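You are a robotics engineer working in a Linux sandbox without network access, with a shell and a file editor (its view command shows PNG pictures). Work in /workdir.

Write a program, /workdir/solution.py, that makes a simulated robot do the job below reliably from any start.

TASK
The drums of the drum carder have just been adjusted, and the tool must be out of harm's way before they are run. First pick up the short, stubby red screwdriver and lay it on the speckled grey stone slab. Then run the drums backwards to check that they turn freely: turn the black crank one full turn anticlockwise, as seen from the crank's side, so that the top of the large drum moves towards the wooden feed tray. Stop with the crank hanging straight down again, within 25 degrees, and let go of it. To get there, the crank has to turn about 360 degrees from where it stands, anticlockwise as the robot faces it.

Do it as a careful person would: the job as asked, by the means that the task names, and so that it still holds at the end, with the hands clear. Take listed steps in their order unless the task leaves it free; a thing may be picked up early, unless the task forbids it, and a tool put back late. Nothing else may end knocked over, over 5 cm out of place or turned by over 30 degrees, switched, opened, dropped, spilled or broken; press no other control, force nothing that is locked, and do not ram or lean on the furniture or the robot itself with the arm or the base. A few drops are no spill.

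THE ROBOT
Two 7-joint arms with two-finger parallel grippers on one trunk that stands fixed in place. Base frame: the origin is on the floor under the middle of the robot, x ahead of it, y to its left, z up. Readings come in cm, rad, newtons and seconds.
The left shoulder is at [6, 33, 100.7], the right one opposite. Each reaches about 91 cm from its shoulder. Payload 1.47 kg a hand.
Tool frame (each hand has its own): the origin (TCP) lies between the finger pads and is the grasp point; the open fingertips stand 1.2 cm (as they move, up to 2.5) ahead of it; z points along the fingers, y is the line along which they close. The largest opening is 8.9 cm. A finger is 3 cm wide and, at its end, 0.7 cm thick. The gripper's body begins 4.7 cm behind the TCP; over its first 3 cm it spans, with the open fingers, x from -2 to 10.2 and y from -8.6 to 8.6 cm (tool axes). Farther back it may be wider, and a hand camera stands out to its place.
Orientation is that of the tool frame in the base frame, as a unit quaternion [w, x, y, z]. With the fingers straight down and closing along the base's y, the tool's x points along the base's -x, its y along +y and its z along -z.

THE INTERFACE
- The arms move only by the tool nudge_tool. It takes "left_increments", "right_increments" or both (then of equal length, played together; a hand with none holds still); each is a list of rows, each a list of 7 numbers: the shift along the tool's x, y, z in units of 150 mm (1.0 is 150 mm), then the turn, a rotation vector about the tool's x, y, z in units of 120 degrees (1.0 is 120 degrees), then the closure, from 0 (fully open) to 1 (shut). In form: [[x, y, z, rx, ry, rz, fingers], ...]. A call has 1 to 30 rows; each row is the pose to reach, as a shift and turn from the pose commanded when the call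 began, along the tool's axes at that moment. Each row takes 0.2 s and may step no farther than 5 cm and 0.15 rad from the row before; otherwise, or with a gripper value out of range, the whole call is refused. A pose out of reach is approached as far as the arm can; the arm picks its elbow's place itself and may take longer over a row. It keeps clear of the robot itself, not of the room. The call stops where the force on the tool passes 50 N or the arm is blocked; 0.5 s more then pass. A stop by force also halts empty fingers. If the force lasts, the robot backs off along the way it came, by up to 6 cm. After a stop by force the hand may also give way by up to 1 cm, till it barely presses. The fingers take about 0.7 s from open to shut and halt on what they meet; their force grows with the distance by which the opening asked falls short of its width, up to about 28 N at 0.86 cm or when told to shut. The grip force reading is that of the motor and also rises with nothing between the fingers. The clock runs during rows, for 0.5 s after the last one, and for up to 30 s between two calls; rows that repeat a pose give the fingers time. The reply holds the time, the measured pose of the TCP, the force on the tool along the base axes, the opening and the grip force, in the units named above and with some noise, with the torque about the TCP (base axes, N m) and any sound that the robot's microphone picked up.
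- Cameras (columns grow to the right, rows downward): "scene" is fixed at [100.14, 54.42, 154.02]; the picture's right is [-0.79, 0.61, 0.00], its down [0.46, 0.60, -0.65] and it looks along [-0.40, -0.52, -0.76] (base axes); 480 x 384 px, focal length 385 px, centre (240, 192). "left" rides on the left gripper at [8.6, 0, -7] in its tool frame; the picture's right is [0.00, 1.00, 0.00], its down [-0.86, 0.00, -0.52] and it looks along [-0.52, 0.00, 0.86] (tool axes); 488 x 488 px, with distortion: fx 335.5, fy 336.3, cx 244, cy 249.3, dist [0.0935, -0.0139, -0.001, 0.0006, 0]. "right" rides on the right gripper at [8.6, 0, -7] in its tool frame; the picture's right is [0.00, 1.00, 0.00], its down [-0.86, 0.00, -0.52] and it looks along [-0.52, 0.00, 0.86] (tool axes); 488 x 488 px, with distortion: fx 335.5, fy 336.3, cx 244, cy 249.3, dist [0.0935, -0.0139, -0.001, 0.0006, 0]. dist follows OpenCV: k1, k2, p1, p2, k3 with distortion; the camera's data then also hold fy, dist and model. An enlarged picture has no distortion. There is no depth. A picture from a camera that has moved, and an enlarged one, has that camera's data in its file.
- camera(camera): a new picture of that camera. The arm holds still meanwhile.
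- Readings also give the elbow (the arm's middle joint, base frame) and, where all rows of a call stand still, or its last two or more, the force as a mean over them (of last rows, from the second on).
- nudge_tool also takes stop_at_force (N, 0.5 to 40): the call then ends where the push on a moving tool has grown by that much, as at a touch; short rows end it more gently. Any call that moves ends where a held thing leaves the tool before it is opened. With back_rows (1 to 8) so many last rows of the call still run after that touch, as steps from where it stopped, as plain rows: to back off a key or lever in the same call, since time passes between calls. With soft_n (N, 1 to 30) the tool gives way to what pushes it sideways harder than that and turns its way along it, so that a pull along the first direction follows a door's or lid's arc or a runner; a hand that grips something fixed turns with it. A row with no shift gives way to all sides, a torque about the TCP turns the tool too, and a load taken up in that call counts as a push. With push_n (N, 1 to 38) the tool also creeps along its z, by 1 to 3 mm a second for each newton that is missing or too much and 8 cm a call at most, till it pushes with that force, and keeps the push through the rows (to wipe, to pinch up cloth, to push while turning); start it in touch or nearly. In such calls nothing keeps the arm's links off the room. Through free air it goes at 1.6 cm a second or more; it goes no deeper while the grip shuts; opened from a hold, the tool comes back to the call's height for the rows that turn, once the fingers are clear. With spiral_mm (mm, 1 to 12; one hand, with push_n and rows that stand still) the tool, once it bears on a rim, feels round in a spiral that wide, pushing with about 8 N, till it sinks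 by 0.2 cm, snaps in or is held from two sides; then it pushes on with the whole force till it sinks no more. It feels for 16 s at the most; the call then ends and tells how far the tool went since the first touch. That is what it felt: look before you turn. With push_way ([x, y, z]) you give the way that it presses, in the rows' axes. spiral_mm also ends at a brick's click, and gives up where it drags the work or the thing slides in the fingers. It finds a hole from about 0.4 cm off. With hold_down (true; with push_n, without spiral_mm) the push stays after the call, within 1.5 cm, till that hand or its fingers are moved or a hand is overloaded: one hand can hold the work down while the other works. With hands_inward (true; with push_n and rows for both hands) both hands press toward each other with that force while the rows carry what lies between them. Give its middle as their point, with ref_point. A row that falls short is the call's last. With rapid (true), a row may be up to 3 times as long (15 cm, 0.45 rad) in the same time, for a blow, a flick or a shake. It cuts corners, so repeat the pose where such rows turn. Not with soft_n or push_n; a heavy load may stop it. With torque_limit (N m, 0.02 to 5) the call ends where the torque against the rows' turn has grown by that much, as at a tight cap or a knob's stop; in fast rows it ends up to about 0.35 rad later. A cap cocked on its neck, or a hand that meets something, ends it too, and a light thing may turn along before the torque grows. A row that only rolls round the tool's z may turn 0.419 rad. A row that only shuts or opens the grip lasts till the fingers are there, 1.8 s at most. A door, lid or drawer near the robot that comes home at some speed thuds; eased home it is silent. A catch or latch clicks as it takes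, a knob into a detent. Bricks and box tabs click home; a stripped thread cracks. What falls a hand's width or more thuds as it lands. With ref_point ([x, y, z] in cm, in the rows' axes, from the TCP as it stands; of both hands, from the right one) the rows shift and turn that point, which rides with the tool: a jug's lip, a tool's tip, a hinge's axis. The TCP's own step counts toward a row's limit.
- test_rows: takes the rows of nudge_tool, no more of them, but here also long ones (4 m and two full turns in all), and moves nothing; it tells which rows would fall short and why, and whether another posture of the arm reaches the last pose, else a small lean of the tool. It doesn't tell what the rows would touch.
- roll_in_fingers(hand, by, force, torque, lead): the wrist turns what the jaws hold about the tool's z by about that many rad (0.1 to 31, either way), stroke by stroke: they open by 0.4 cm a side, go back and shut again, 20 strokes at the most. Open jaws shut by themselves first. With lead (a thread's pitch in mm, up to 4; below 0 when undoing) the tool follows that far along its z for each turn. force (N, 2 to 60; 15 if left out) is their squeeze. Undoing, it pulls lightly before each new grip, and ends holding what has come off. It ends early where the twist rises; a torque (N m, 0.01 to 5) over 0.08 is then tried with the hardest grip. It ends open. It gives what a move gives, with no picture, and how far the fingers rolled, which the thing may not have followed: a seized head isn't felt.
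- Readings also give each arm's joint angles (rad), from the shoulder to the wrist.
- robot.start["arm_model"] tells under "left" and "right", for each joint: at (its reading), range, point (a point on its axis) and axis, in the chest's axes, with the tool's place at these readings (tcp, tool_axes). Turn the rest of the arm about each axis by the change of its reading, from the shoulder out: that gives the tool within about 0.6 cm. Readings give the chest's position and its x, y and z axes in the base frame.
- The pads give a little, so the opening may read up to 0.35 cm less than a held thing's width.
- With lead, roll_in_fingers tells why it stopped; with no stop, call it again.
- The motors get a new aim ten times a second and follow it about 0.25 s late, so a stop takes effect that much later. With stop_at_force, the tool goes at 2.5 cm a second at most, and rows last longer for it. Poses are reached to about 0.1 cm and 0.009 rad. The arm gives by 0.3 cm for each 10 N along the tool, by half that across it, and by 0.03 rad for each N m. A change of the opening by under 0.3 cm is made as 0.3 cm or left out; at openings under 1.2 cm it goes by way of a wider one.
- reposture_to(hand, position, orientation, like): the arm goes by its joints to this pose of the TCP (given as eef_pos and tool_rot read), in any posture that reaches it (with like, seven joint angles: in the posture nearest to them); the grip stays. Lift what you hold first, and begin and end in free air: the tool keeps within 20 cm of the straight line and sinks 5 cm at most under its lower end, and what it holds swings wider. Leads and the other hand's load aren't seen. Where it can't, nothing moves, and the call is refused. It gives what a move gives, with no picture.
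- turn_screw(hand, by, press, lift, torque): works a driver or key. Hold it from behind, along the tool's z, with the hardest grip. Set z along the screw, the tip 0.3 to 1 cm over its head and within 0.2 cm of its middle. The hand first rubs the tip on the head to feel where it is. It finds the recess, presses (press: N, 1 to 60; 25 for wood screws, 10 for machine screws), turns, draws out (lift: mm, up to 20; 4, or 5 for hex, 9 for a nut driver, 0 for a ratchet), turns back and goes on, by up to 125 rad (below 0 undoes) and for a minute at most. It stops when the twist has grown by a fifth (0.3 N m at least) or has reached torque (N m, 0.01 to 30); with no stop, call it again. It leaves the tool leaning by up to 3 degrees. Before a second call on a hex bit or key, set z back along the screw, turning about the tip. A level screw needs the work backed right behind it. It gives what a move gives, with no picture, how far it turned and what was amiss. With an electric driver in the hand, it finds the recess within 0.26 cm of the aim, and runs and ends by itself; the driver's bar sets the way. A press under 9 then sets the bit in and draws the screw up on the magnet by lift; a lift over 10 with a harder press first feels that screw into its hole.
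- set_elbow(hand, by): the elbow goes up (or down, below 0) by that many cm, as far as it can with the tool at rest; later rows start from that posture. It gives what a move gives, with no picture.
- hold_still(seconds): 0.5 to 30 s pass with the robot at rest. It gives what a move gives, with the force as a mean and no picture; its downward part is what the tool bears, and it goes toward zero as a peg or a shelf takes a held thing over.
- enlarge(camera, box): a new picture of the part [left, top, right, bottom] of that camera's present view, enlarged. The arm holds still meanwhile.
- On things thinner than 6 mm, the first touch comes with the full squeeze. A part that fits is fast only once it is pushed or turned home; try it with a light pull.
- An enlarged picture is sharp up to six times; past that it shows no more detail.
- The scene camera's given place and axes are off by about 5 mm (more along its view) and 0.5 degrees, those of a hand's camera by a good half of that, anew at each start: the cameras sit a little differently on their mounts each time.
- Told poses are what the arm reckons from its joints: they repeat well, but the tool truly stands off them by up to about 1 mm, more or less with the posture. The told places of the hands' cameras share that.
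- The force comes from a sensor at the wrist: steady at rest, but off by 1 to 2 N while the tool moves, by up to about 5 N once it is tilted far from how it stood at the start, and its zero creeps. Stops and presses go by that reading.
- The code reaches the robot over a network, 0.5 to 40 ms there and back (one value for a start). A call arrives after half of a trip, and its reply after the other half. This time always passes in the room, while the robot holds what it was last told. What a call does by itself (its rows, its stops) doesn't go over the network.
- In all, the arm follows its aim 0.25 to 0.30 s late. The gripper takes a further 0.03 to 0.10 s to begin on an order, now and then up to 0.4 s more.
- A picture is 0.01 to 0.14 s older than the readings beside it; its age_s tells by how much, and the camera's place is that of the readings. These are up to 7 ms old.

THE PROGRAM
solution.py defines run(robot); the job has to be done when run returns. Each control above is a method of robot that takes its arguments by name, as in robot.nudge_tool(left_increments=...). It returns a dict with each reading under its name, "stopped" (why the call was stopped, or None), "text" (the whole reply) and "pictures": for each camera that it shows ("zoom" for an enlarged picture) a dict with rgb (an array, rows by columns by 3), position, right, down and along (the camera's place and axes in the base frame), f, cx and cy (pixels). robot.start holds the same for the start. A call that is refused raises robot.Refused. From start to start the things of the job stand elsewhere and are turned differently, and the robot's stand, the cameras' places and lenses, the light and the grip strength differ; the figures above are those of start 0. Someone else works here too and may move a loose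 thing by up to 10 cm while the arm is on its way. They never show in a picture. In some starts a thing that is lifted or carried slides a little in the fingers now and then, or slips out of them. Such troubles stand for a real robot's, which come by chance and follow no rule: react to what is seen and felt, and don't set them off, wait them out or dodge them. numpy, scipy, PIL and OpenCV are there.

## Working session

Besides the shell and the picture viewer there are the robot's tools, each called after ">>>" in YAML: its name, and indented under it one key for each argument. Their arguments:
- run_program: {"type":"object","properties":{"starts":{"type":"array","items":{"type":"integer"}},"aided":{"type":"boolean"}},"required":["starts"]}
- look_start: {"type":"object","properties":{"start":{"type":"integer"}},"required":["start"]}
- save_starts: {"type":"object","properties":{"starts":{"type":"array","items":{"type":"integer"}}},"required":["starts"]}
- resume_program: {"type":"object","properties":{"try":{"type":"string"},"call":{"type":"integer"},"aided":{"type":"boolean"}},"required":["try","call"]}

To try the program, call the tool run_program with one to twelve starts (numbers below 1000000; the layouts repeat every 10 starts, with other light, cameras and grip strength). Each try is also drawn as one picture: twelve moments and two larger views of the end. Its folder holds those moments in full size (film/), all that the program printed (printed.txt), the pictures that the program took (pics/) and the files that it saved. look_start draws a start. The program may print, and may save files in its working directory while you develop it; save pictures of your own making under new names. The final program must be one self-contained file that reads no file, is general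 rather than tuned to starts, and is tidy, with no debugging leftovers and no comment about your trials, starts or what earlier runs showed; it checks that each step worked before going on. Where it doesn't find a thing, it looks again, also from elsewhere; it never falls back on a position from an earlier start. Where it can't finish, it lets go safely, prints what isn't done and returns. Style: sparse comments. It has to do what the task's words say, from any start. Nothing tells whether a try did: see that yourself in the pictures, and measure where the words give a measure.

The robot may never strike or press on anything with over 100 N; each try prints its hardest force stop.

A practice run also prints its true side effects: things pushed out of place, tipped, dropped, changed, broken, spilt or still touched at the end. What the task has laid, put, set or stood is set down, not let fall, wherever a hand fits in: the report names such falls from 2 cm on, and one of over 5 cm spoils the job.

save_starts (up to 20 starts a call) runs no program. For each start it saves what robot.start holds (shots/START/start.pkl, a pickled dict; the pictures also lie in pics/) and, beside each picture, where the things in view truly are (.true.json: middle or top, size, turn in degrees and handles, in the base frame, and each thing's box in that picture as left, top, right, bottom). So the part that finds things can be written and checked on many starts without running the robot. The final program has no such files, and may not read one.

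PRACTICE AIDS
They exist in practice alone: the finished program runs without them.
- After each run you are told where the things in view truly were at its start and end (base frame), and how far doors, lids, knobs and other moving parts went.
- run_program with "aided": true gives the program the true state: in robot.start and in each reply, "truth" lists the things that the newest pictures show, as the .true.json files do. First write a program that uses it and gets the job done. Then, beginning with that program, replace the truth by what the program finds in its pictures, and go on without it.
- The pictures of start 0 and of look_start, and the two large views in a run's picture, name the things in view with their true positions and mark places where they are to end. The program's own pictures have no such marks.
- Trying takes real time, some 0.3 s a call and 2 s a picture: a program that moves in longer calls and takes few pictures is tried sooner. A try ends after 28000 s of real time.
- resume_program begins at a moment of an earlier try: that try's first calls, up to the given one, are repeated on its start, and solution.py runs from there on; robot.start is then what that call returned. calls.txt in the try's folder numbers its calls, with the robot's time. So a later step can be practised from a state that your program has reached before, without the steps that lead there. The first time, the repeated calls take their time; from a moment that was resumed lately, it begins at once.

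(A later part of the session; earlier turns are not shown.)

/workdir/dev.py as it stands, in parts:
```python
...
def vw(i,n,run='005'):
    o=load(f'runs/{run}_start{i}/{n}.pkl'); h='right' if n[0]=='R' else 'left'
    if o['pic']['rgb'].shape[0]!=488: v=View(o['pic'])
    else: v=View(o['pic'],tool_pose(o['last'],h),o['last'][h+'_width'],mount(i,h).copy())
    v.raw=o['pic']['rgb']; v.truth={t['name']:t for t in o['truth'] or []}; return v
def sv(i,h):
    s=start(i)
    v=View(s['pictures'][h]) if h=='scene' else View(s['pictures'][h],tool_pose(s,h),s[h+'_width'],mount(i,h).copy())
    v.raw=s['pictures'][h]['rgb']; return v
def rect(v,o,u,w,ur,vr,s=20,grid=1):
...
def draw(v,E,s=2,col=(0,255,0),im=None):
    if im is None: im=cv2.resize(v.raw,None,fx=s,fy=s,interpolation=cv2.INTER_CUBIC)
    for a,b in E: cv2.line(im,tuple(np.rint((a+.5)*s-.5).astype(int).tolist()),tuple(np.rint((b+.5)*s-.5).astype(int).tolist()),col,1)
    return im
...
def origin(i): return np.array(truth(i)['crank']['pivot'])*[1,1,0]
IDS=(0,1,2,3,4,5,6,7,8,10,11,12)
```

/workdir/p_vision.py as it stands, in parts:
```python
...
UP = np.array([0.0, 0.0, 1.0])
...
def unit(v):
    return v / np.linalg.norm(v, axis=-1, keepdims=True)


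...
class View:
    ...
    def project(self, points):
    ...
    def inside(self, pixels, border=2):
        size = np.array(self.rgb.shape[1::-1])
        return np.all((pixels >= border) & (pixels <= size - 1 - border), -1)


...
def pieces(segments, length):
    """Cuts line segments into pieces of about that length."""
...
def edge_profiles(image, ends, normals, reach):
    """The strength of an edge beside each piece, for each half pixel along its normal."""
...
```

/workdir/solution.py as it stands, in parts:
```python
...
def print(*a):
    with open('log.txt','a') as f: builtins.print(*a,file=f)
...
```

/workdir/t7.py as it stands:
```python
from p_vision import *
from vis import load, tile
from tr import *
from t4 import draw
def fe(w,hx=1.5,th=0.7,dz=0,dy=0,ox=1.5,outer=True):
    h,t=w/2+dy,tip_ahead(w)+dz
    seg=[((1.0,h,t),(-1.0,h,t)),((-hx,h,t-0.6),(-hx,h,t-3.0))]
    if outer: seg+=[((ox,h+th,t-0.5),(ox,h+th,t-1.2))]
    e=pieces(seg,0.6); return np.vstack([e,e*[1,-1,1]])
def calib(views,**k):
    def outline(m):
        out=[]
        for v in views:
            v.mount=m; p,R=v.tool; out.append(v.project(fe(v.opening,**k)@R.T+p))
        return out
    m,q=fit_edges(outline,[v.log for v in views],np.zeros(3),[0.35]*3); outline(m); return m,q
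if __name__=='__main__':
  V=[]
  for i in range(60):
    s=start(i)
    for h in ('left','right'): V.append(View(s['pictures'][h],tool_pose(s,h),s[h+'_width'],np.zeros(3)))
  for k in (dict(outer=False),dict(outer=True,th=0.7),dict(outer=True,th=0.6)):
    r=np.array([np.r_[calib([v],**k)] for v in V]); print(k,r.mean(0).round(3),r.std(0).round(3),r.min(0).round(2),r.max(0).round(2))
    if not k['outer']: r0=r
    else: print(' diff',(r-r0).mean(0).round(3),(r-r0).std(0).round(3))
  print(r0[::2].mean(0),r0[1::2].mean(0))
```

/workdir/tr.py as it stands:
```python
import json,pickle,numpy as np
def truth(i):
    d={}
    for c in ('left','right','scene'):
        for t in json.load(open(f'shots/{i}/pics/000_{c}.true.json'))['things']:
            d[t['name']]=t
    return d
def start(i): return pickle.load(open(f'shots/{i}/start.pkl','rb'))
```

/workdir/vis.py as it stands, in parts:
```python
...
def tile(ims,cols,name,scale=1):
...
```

View /workdir/v/a.png

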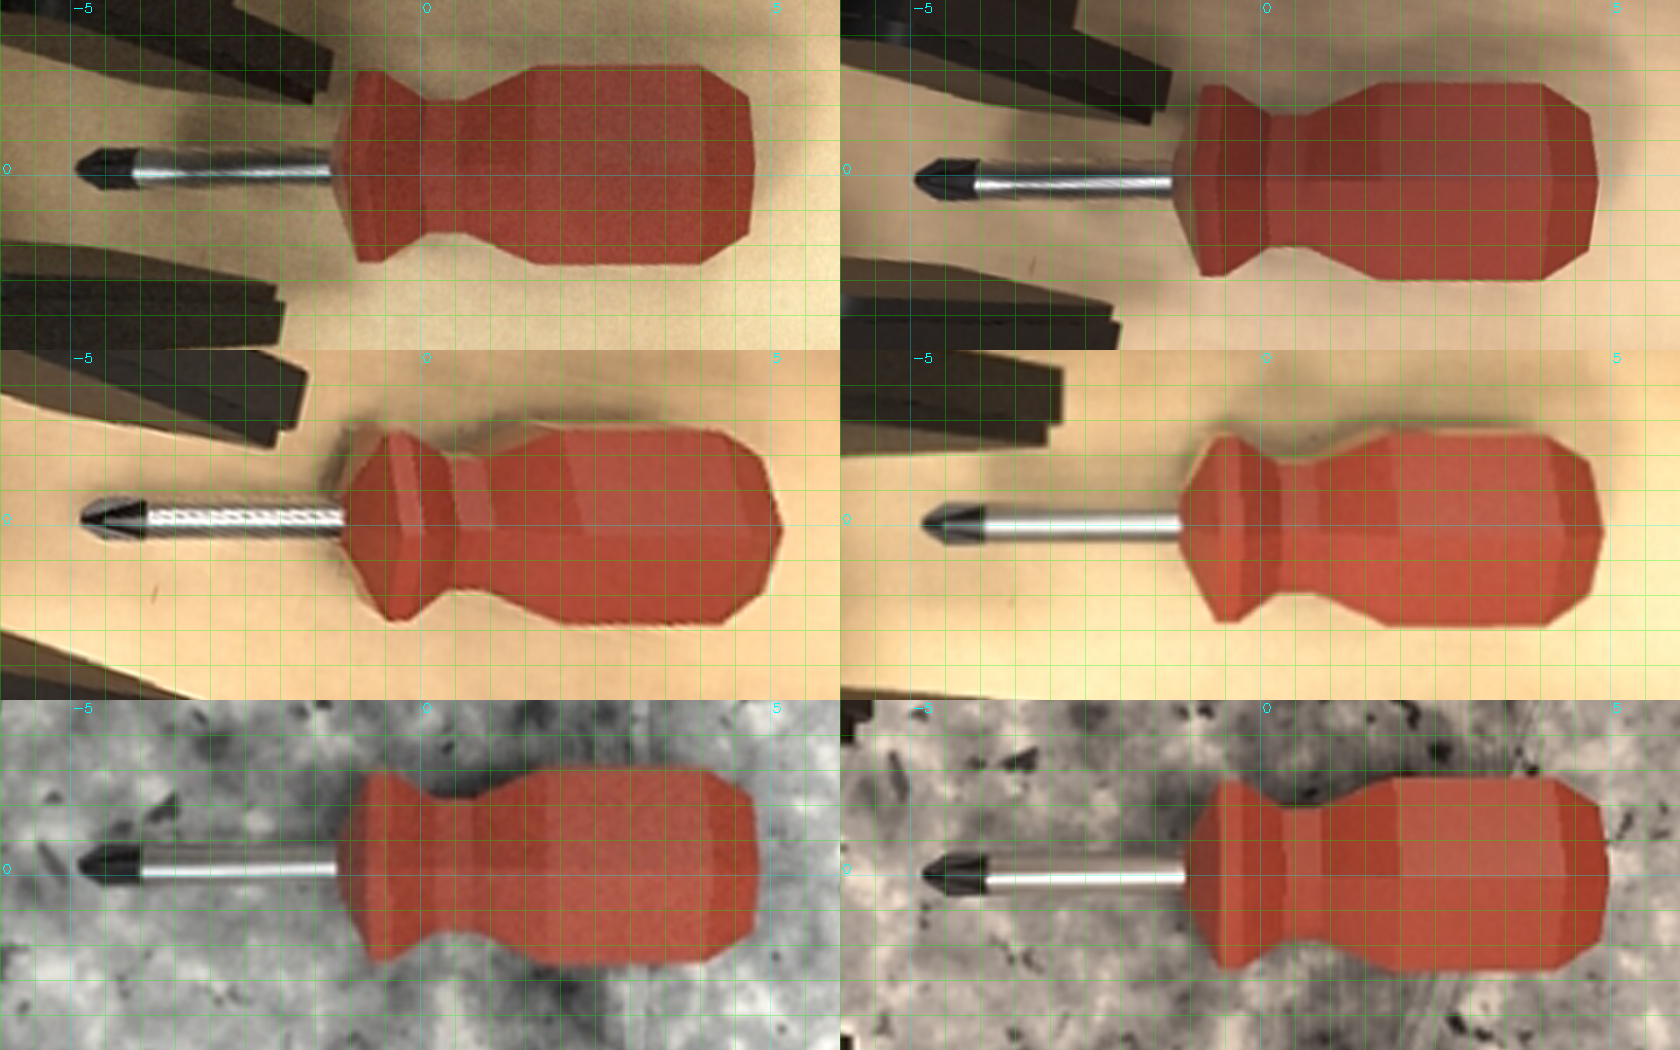

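```bash
cd /workdir && cat > t10.py <<'E'
from dev import *
import sys
def loop(*p): return list(zip(p[:-1],p[1:]))
SEG=loop((3.1,23.8,6.5),(3.1,28.2,6.5),(31,28.2,6.5),(31,22.5,6.5))+loop((4.6,23.8,6.5),(4.6,26.8,6.5),(29.4,26.8,6.5),(29.4,22.5,6.5))\
 +loop((3.1,-11,4),(3.1,28.2,4),(31,28.2,4))+loop((2.7,10,13),(2.7,19.8,13),(5.2,19.8,13),(5.2,10,13),(2.7,10,13))\
 +loop((3.1,-6.6,13.1),(3.1,6.6,13.1),(4.6,6.6,13.1),(4.6,-6.6,13.1),(3.1,-6.6,13.1))+[((3.1,28.2,4),(3.1,28.2,6.5)),((3.1,23.8,6.5),(3.1,20.3,9.3)),((3.1,20.3,9.3),(3.1,-11,9.3))]
def W(i,p): return origin(i)+80*UP+np.array(p)@np.array([A,B,UP])
if __name__=='__main__':
  ims=[]
  for i,n in ((1,'first'),(4,'first'),(1,'R1'),(4,'R1')):
    v=vw(i,n); ims.append(draw(v,v.project(W(i,pieces(SEG,1.5))),2))
  tile(ims,2,'v/a.png')
E
python t10.py
```

```text
(no output)
```

View /workdir/v/a.png

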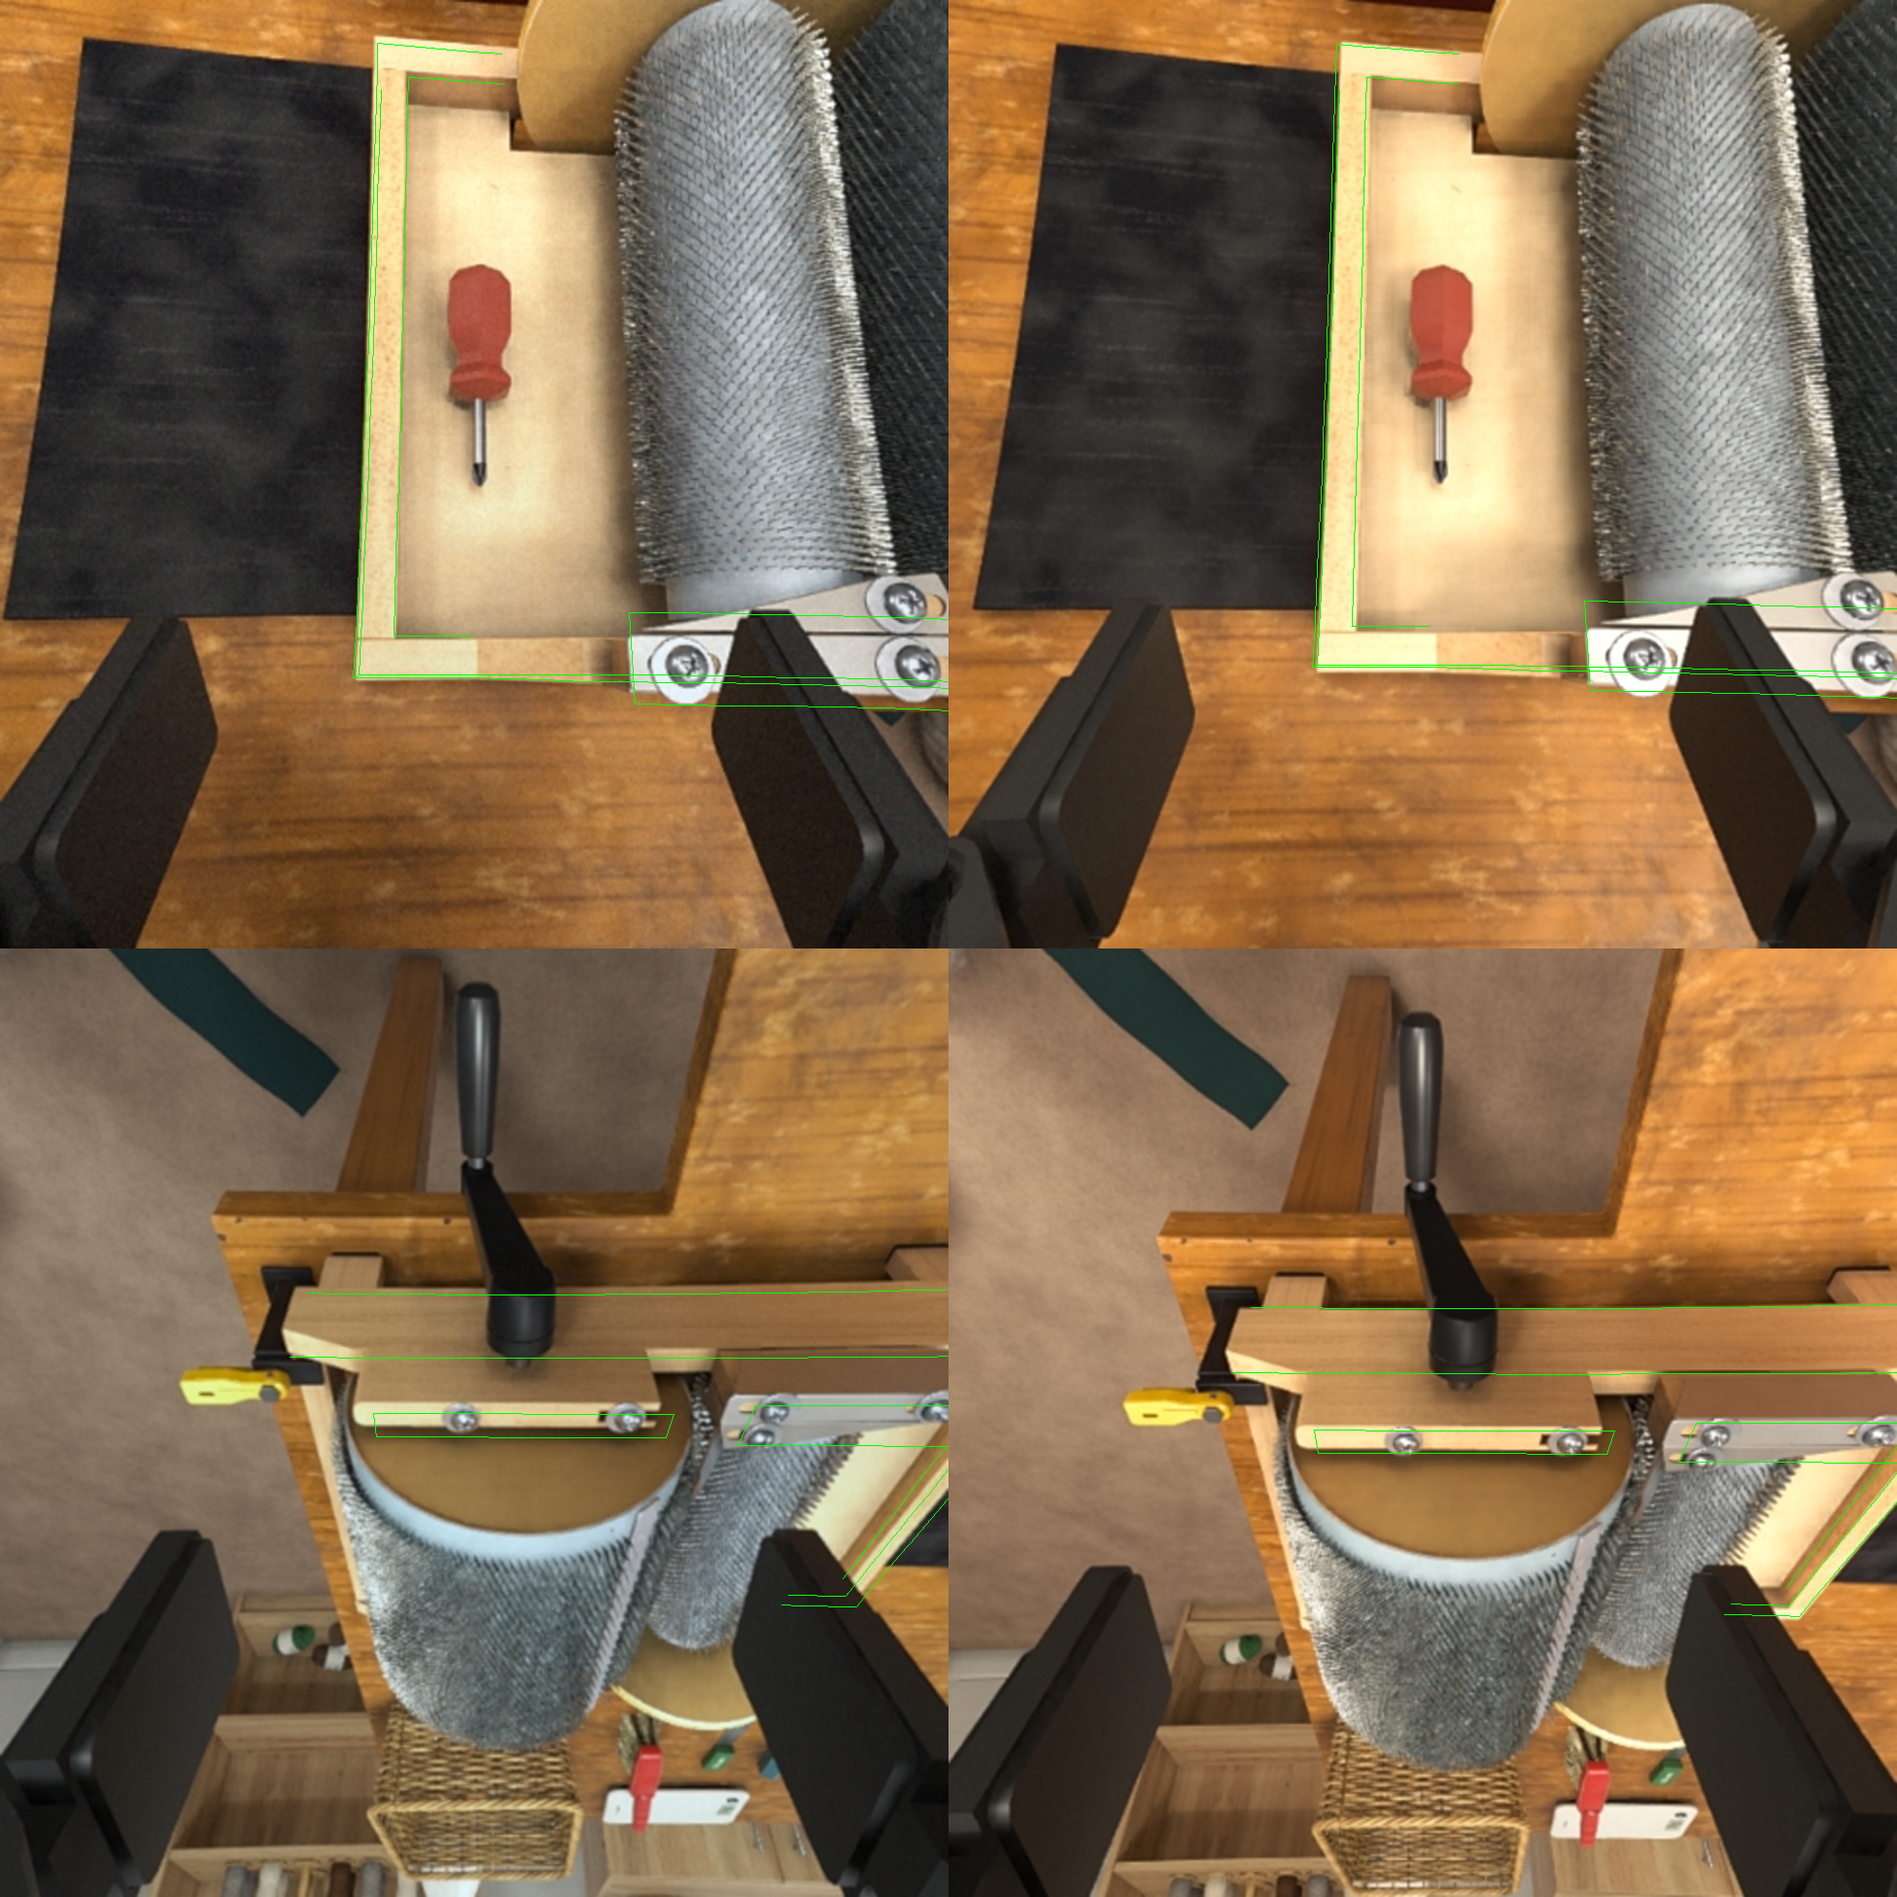

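```bash
cd /workdir && cat > t11.py <<'E'
from dev import *
ims=[]
o=lambda i:origin(i)+80*UP
for i,n in ((1,'R1'),(2,'right')):
    v=vw(i,n) if n!='right' else sv(i,n)
    ims.append(rect(v,o(i)+3.1*A,B,-UP,(-14,30),(-22,2),20))
    ims.append(rect(v,o(i)+13*UP,B,A,(-14,30),(-4,20),20))
for i,n in ((1,'R2'),(4,'R2')):
    v=vw(i,n); ims.append(rect(v,o(i)+(-0.2)*UP,B,A,(-11,11),(-11,1),40) if i==1 else rect(v,o(i)+0*A,B,-UP,(-11,11),(-13,-1),40))
tile(ims,2,'v/a.png')
t=truth(0)
for k in t:
    if 'crank' in k or 'drum' in k: print(t[k])
E
python t11.py
```

```text
{'name': 'crank', 'centre': [52.3, -15.7, 87.0], 'handles': [[47.6, -12.9, 79.8]], 'moves': 'turns', 'axis': [0.7, -0.71, 0.0], 'pivot': [53.0, -15.6, 90.0], 'now': 0.0, 'shut_open': [0.0, 360.0], 'box': [212, 105, 229, 139]}
{'name': 'crank side rear block screw', 'centre': [53.8, -20.1, 93.2], 'moves': 'turns', 'axis': [0.0, 0.0, 1.0], 'pivot': [53.8, -20.0, 93.1], 'now': -0.0, 'shut_open': [0.0, 360.0]}
{'name': 'crank side bearing block', 'centre': [55.1, -18.7, 91.1], 'handles': [[51.4, -22.3, 91.6]], 'moves': 'slides', 'axis': [-0.71, -0.71, 0.0], 'now': -0.08, 'shut_open': [-0.2, 0.4], 'box': [197, 85, 213, 127]}
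{'name': 'crank side front block screw', 'centre': [59.0, -14.9, 93.2], 'moves': 'turns', 'axis': [0.0, 0.0, 1.0], 'pivot': [59.0, -14.8, 93.1], 'now': -0.0, 'shut_open': [0.0, 360.0], 'box': [198, 109, 204, 124]}
{'name': 'large drum', 'centre': [64.7, -27.5, 90.0], 'moves': 'turns', 'axis': [0.7, -0.71, 0.0], 'pivot': [64.6, -27.3, 90.0], 'now': 0.0, 'shut_open': [0.0, 360.0], 'box': [105, 67, 212, 133]}
{'name': 'crank grip', 'centre': [47.5, -12.9, 79.8], 'moves': 'turns', 'axis': [-0.7, 0.71, 0.0], 'pivot': [47.6, -12.9, 79.8], 'now': 0.0, 'shut_open': [0.0, 360.0], 'box': [229, 133, 253, 142]}
{'name': 'drum carder', 'centre': [70.8, -21.8, 87.7], 'size': [28.9, 39.8, 15.5], 'yaw': 135.0, 'tilt': 0, 'foot_top_z': [80.0, 95.5], 'box': [68, 93, 216, 204]}
```

View /workdir/v/a.png

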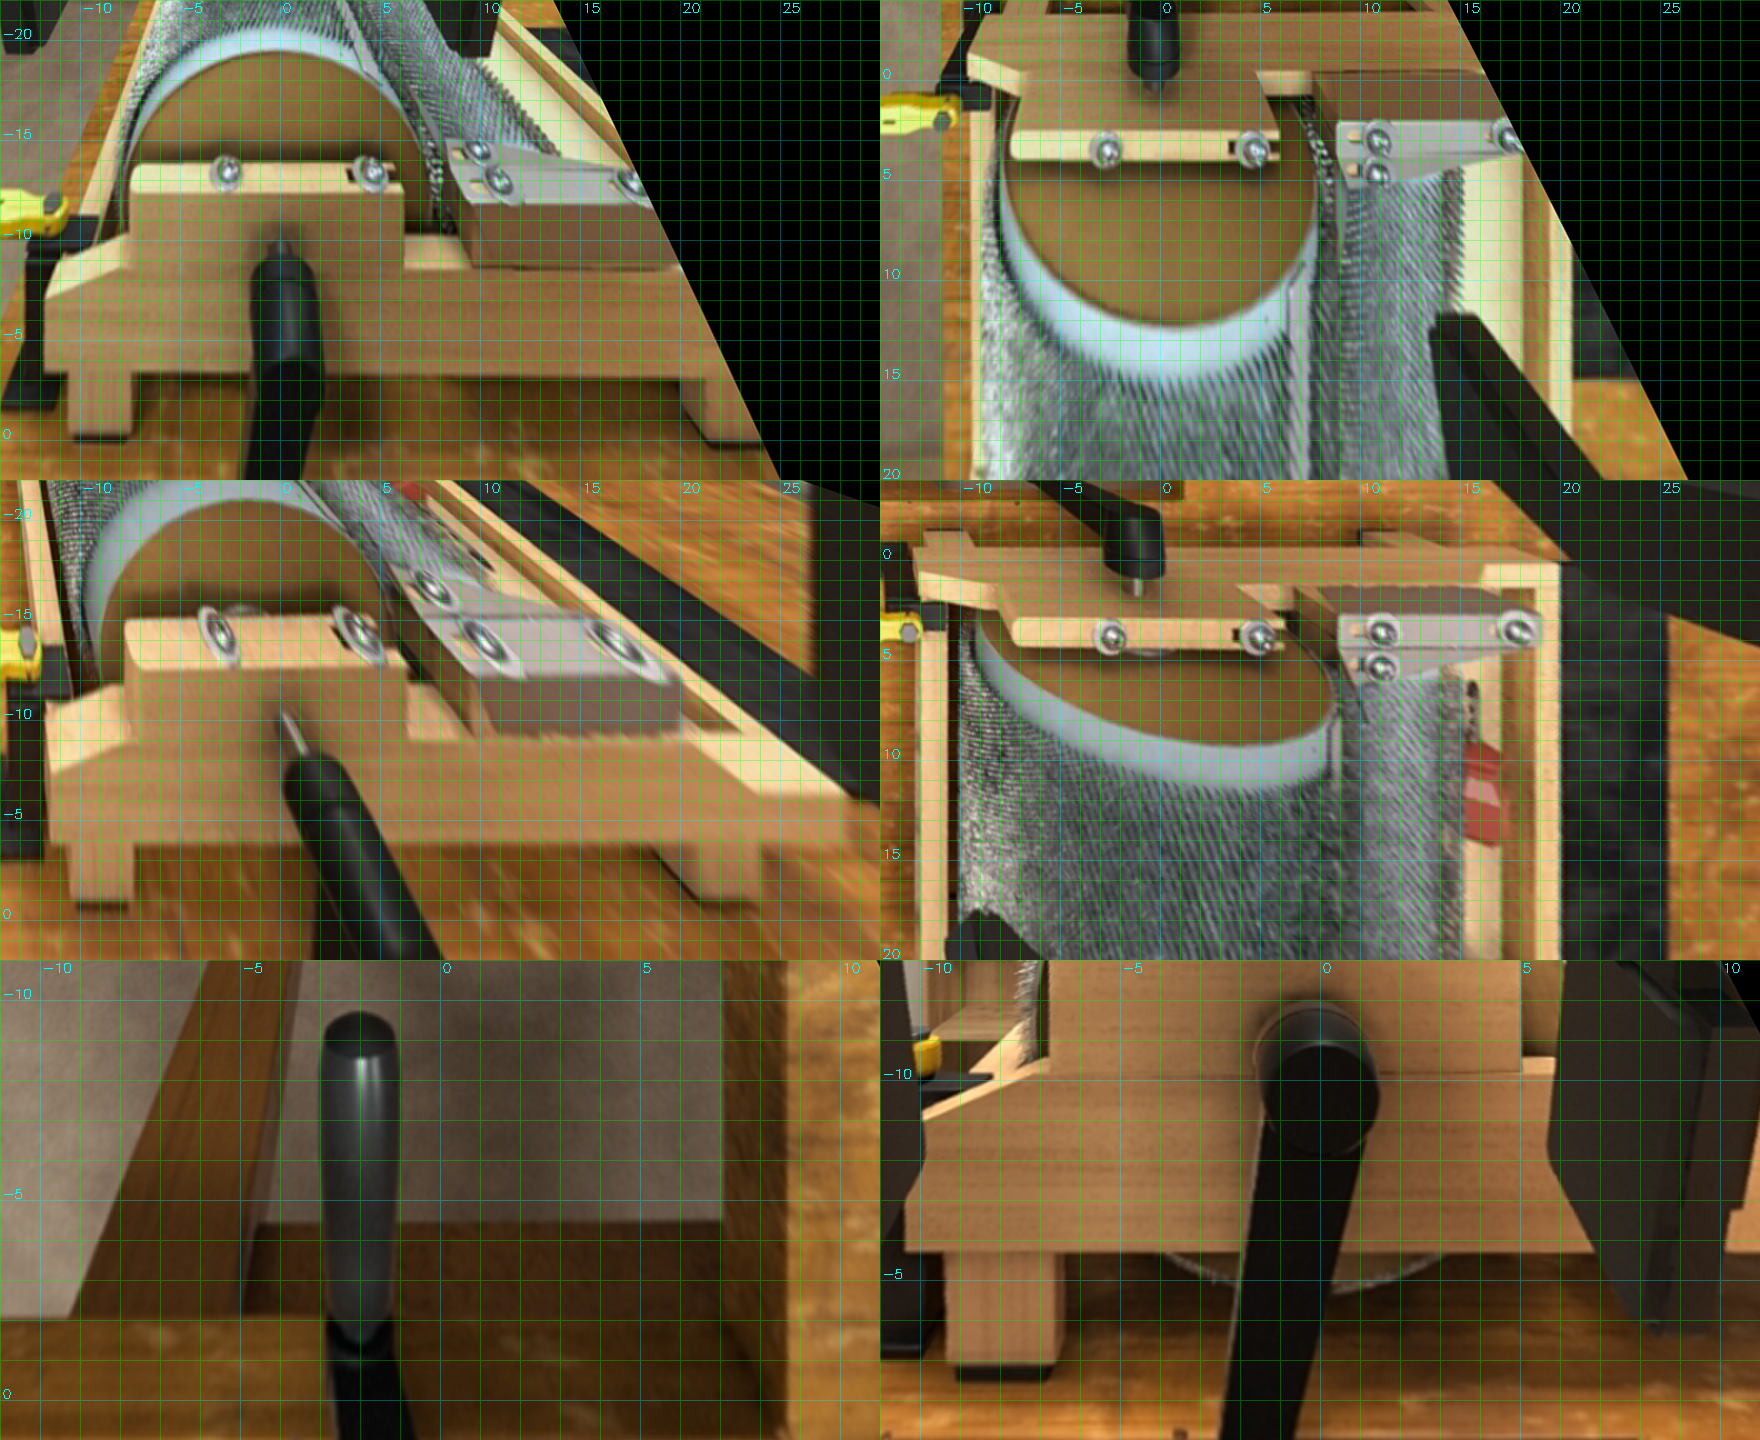

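```bash
cd /workdir && cat > t12.py <<'E'
from dev import *
def loop(*p): return list(zip(p[:-1],p[1:]))
def arc(a,b,z,r,t0,t1,n): 
    t=np.radians(np.linspace(t0,t1,n+1)); return loop(*np.column_stack([0*t+a,b+r*np.sin(t),z+r*np.cos(t)]))
D=dict(a0=3.1,a1=4.6,a2=29.4,a3=31.0,b0=-11.7,b1=26.8,b2=28.2,z0=3.8,z1=6.5,z2=9.1,zb=12.7,k0=-7.4,k1=6.0,zf=4.6,rd=9.2,ad=5.2,rp=8.8,ap=28.0,bp=13.6,zp=8.9,r0=23.8,r1=20.3,c0=9.8,c1=19.8,zc=12.3)
def edges(d):
    g=type('o',(),d)
    S=loop((g.a0,20.5,g.z2),(g.a0,g.r0,g.z1))[:0]+loop((g.a0,g.r1,g.z2),(g.a0,g.r0,g.z1),(g.a0,g.b2,g.z1),(g.a3,g.b2,g.z1),(g.a3,23.5,g.z1))+loop((g.a1,24,g.z1),(g.a1,g.b1,g.z1),(g.a2,g.b1,g.z1),(g.a2,23.5,g.z1))
    S+=loop((g.a0,g.b0,7),(g.a0,g.b0,g.z0),(g.a0,g.b2,g.z0),(g.a3,g.b2,g.z0),(g.a3,g.b2,g.z1))+[((g.a0,g.b2,g.z0),(g.a0,g.b2,g.z1))]
    S+=loop((g.a0,g.k0,g.z2),(g.a0,g.k0,g.zb),(g.a0,g.k1,g.zb),(g.a0,g.k1,g.z2),(g.a0,9,g.z2))+[((g.a1,g.k0,g.zb),(g.a1,g.k1,g.zb))]
    S+=loop((g.a0,g.c0,g.zc),(g.a0,g.c1,g.zc),(g.a0,g.c1,g.z2),(g.a0,g.c0,g.z2))
    S+=[((g.a2,23,g.zf),(g.a2,26.6,g.zf))]
    S+=arc(g.ad,0,10,g.rd,-75,75,12)+arc(g.ap,g.bp,g.zp,g.rp,0,115,10)
    return S
def sbox(P,lo,hi):
    d=np.maximum(np.array(lo)-P,P-np.array(hi))
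    return np.linalg.norm(np.maximum(d,0),axis=-1)+np.minimum(d.max(-1),0)
def scyl(P,a0,a1,b,z,r):
    d=np.stack([np.hypot(P[...,1]-b,P[...,2]-z)-r,np.maximum(a0-P[...,0],P[...,0]-a1)],-1)
    return np.linalg.norm(np.maximum(d,0),axis=-1)+np.minimum(d.max(-1),0)
def sdf(P):
    wall=np.maximum(sbox(P,(3.1,-11.7,3.8),(4.6,28.2,9.1)),np.minimum(P[...,2]-6.5,((P[...,1]-20.3)*2.8+(P[...,2]-9.1)*3.5)/4.48))
    return np.min([sbox(P,(3.1,26.8,3.8),(31,28.2,6.5)),wall,sbox(P,(3.1,9.8,9),(4.6,19.8,12.3)),scyl(P,5.3,28,13.6,8.9,4.4),scyl(P,5.3,28,0,10,9.3),scyl(P,7,26,0,10,10),scyl(P,28,29,13.6,8.9,8.7),sbox(P,(29.4,-11,3.8),(31,28.2,6.5)),sbox(P,(3.1,-7.4,4),(4.6,6,12.7)),sbox(P,(3.1,0,3.8),(31,28,4.6)),sbox(P,(-2,-2,0),(2,1.5,11.5))],0)
def vis(v,i,L):
    M=np.array([A,B,UP]); o=origin(i)+80*UP; mid=L.mean(1); eye=(v.eye-o)@M.T
    t=np.r_[0.4:4:0.3,4:35:1.0]; P=mid[:,None]+unit(eye-mid)[:,None]*t[:,None]
    ok=sdf(P).min(1)>-0.12
    px=v.project(o+L@M); ok&=v.inside(px).all(1)
    if v.tool is not None: ok&=~((px[...,1].max(1)>290)&(np.abs(px[...,0]-244).max(1)>105))
    return ok
V=[(i,sv(i,h)) for i in range(40) for h in ('left','right')]+[(i,vw(i,n)) for i in IDS for n in ('first','R1','R2')]*2
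def cut(S,N): return np.array([e for s,n in zip(S,N) for e in zip(np.linspace(s[0],s[1],n+1)[:-1],np.linspace(s[0],s[1],n+1)[1:])])
N=[max(1,round(np.linalg.norm(np.subtract(*s))/1.5)) for s in edges(D)]
OK=[vis(v,i,cut(edges(D),N)) for i,v in V]
def score(d):
    L=cut(edges(d),N); s=0
    for (i,v),ok in zip(V,OK):
        if not ok.any(): continue
        px=v.project(origin(i)+80*UP+L[ok]@np.array([A,B,UP])); n=unit((px[:,1]-px[:,0])[:,::-1]*[1,-1])
        s+=edge_profiles(v.log,px,n,1).mean(1).sum()
    return s
for it in range(2):
  for k in D:
    xs=np.arange(-0.4,0.41,0.1)*(1 if it==0 else 0.5); sc=np.array([score({**D,k:D[k]+x}) for x in xs]); D[k]=round(D[k]+xs[sc.argmax()],2)
    if it: print(k,D[k],(sc-sc.min()).round(0))
ims=[draw(v,v.project(origin(i)+80*UP+cut(edges(D),N)[vis(v,i,cut(edges(D),N))]@np.array([A,B,UP])),1.3) for i,v in ((1,vw(1,'first')),(1,vw(1,'R1')),(2,vw(2,'R2')),(2,sv(2,'right')),(2,sv(2,'scene')),(3,sv(3,'scene')))]
tile(ims,3,'v/a.png')
E
time python t12.py
```

```text
a0 2.95 [164. 281. 369. 415. 412. 360. 265. 139.   0.]
a1 4.5 [41. 59. 68. 67. 60. 49. 35. 19.  0.]
a2 29.6 [ 8.  9. 10. 10. 11. 10.  8.  4.  0.]
a3 31.35 [ 7.  9. 10. 11. 11. 10.  8.  5.  0.]
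b0 -11.7 [ 0.  5.  9. 12. 14. 14. 11.  7.  1.]
b1 26.6 [23. 41. 57. 70. 73. 67. 51. 27.  0.]
b2 28.1 [  0.  56. 100. 126. 132. 121.  93.  56.  14.]
z0 4.05 [ 0. 30. 56. 78. 90. 92. 83. 60. 28.]
z1 6.55 [ 0. 29. 54. 72. 82. 84. 77. 62. 37.]
z2 9.25 [ 0. 10. 20. 27. 32. 34. 34. 31. 27.]
zb 12.85 [  0.  38.  76. 108. 130. 140. 138. 130. 113.]
k0 -7.5 [ 6.  6.  8. 10. 11. 10.  7.  4.  0.]
k1 6.15 [ 7. 12. 15. 17. 16. 13.  8.  4.  0.]
zf 4.8 [4. 4. 5. 5. 5. 5. 3. 2. 0.]
rd 9.35 [26. 28. 28. 25. 20. 14.  8.  4.  0.]
ad 5.8 [ 0.  5. 10. 14. 19. 23. 27. 30. 32.]
rp 8.35 [ 9. 12. 13. 14. 13. 11.  8.  4.  0.]
ap 28.4 [0. 1. 2. 3. 4. 5. 5. 5. 5.]
bp 13.6 [0. 4. 6. 8. 9. 9. 7. 4. 1.]
zp 9.35 [0. 1. 2. 2. 3. 3. 3. 2. 1.]
r0 23.5 [0. 0. 1. 1. 1. 1. 1. 1. 1.]
r1 20.0 [1. 1. 1. 1. 1. 1. 0. 0. 0.]
c0 10.4 [0. 0. 0. 1. 1. 1. 1. 1. 2.]
c1 19.65 [2. 3. 4. 4. 4. 4. 3. 1. 0.]
zc 12.45 [ 0.  7. 14. 19. 22. 22. 20. 13.  6.]
real	0m25.638s
user	0m24.592s
sys	0m1.235s
```

View /workdir/v/a.png

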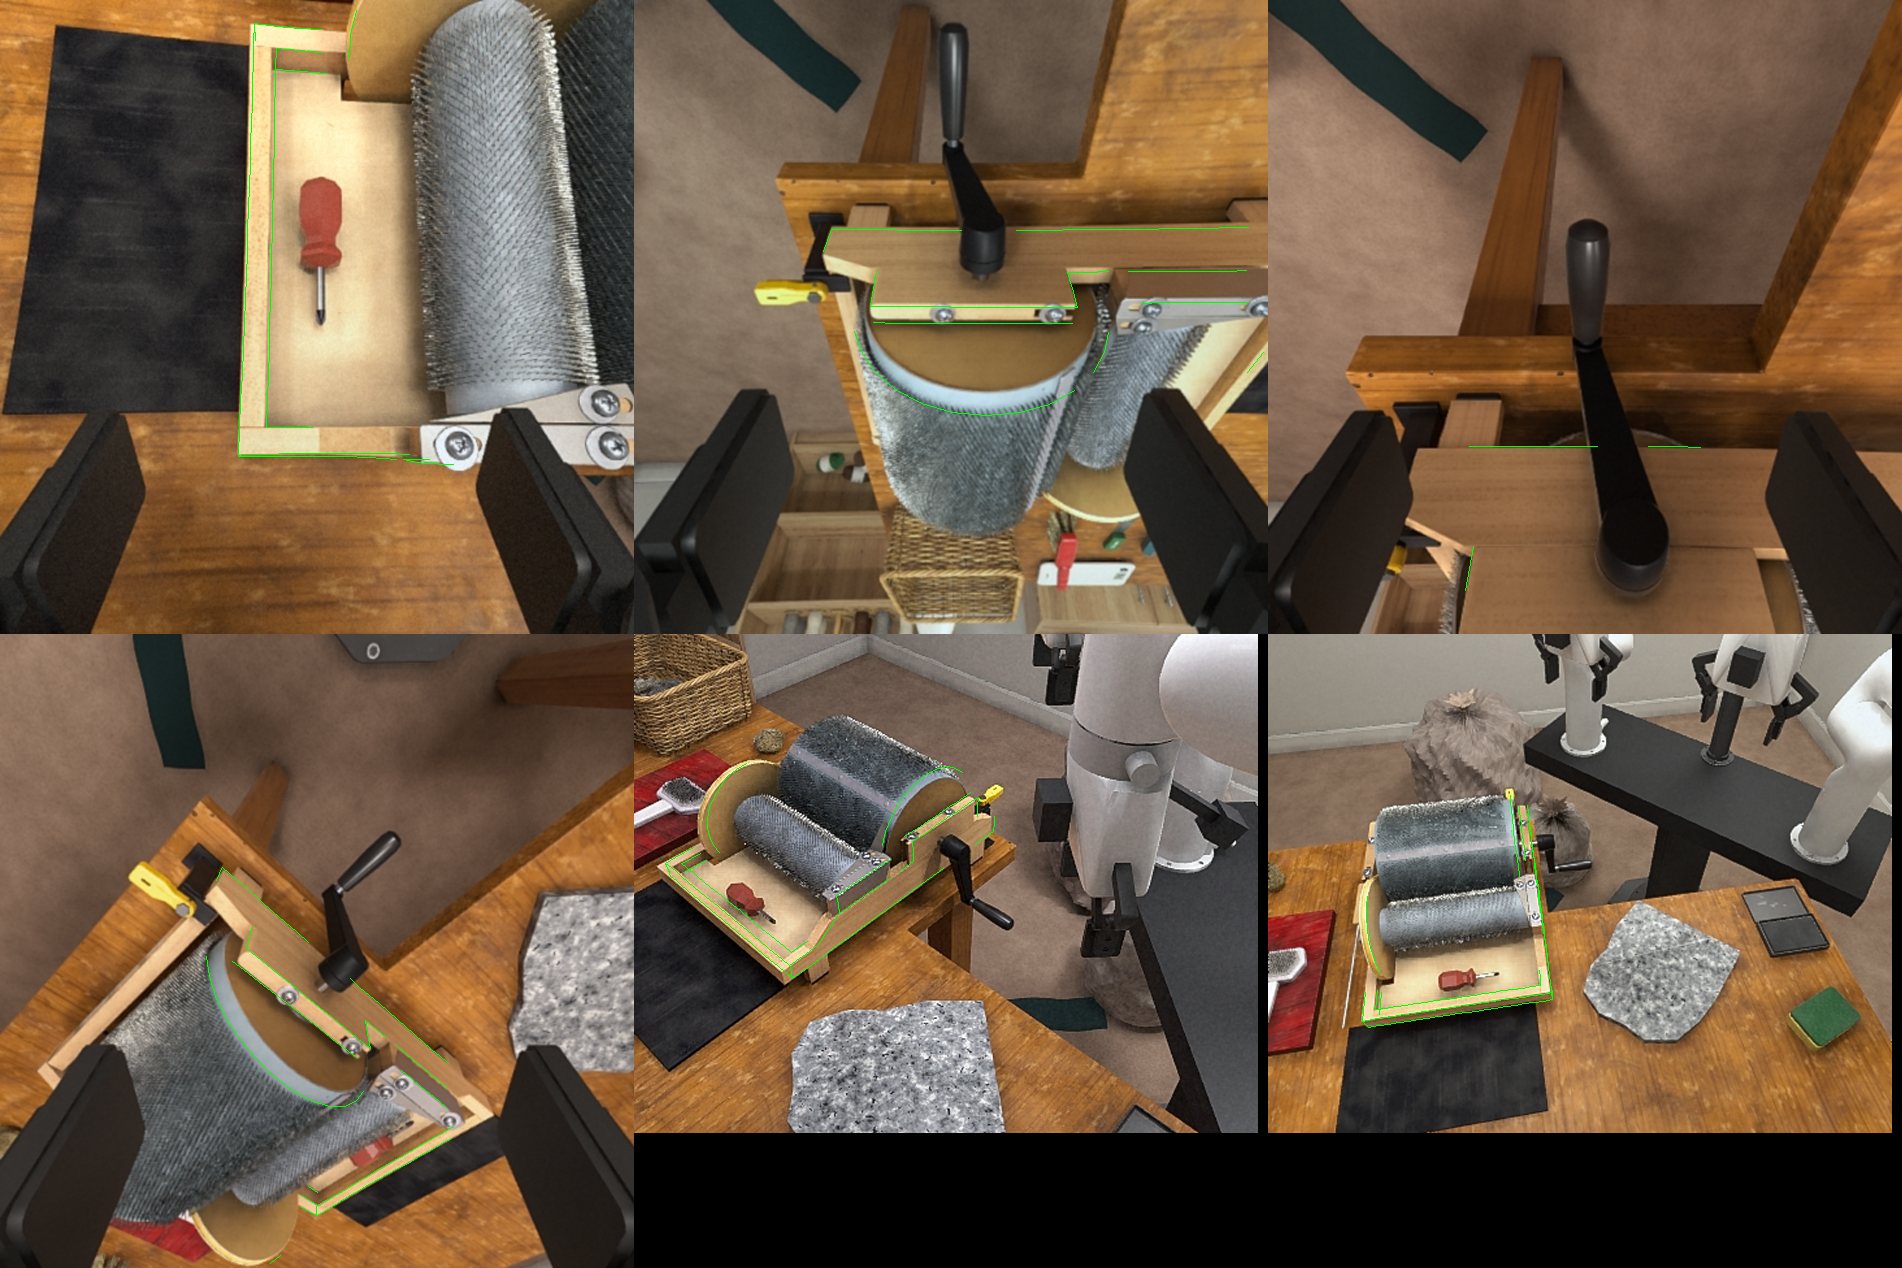

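```bash
cd /workdir && python - <<'E'
s=open('t12.py').read()
s=s.replace("def edges(d):","D.update(a0=2.95,a1=4.5,a2=29.6,a3=31.3,b1=26.6,b2=28.1,z0=4.05,z1=6.55,z2=9.25,zb=12.85,k0=-7.5,k1=6.15,zf=4.7,rd=8.5,ad=5.2,rp=8.5,ap=28.4,zp=9.0,r0=23.5,r1=20,c0=10.3,c1=19.65,zc=12.45)\ndef edges(d):")
s=s.replace("scyl(P,5.3,28,0,10,9.3)","scyl(P,5.3,28,0,10,8.4)").replace("scyl(P,7,26,0,10,10)","scyl(P,7.5,26,0,10,9.5)").replace("scyl(P,28,29,13.6,8.9,8.7)","scyl(P,28.5,29,13.6,8.9,8.4)")
s=s.replace("for it in range(2):","for it in (0,0,0,1):").replace("if it: print(k,D[k],(sc-sc.min()).round(0))","if it: print(k,D[k],end='; ')")
s=s.replace("1.3) for i,v in ((1,vw(1,'first')),(1,vw(1,'R1')),(2,vw(2,'R2')),(2,sv(2,'right')),(2,sv(2,'scene')),(3,sv(3,'scene')))]","1.2) for i,v in ((1,vw(1,'first')),(1,vw(1,'R1')),(2,sv(2,'right')))]")
open('t12.py','w').write(s)
E
time python t12.py
```

```text
a0 2.95; a1 4.45; a2 29.55; a3 31.3; b0 -11.7; b1 26.6; b2 28.1; z0 4.05; z1 6.55; z2 9.25; zb 12.95; k0 -7.5; k1 6.15; zf 4.85; rd 8.4; ad 5.05; rp 8.35; ap 28.4; bp 13.6; zp 9.3; r0 23.55; r1 19.95; c0 10.85; c1 19.65; zc 12.4; 
real	0m48.786s
user	0m47.217s
sys	0m1.727s
```

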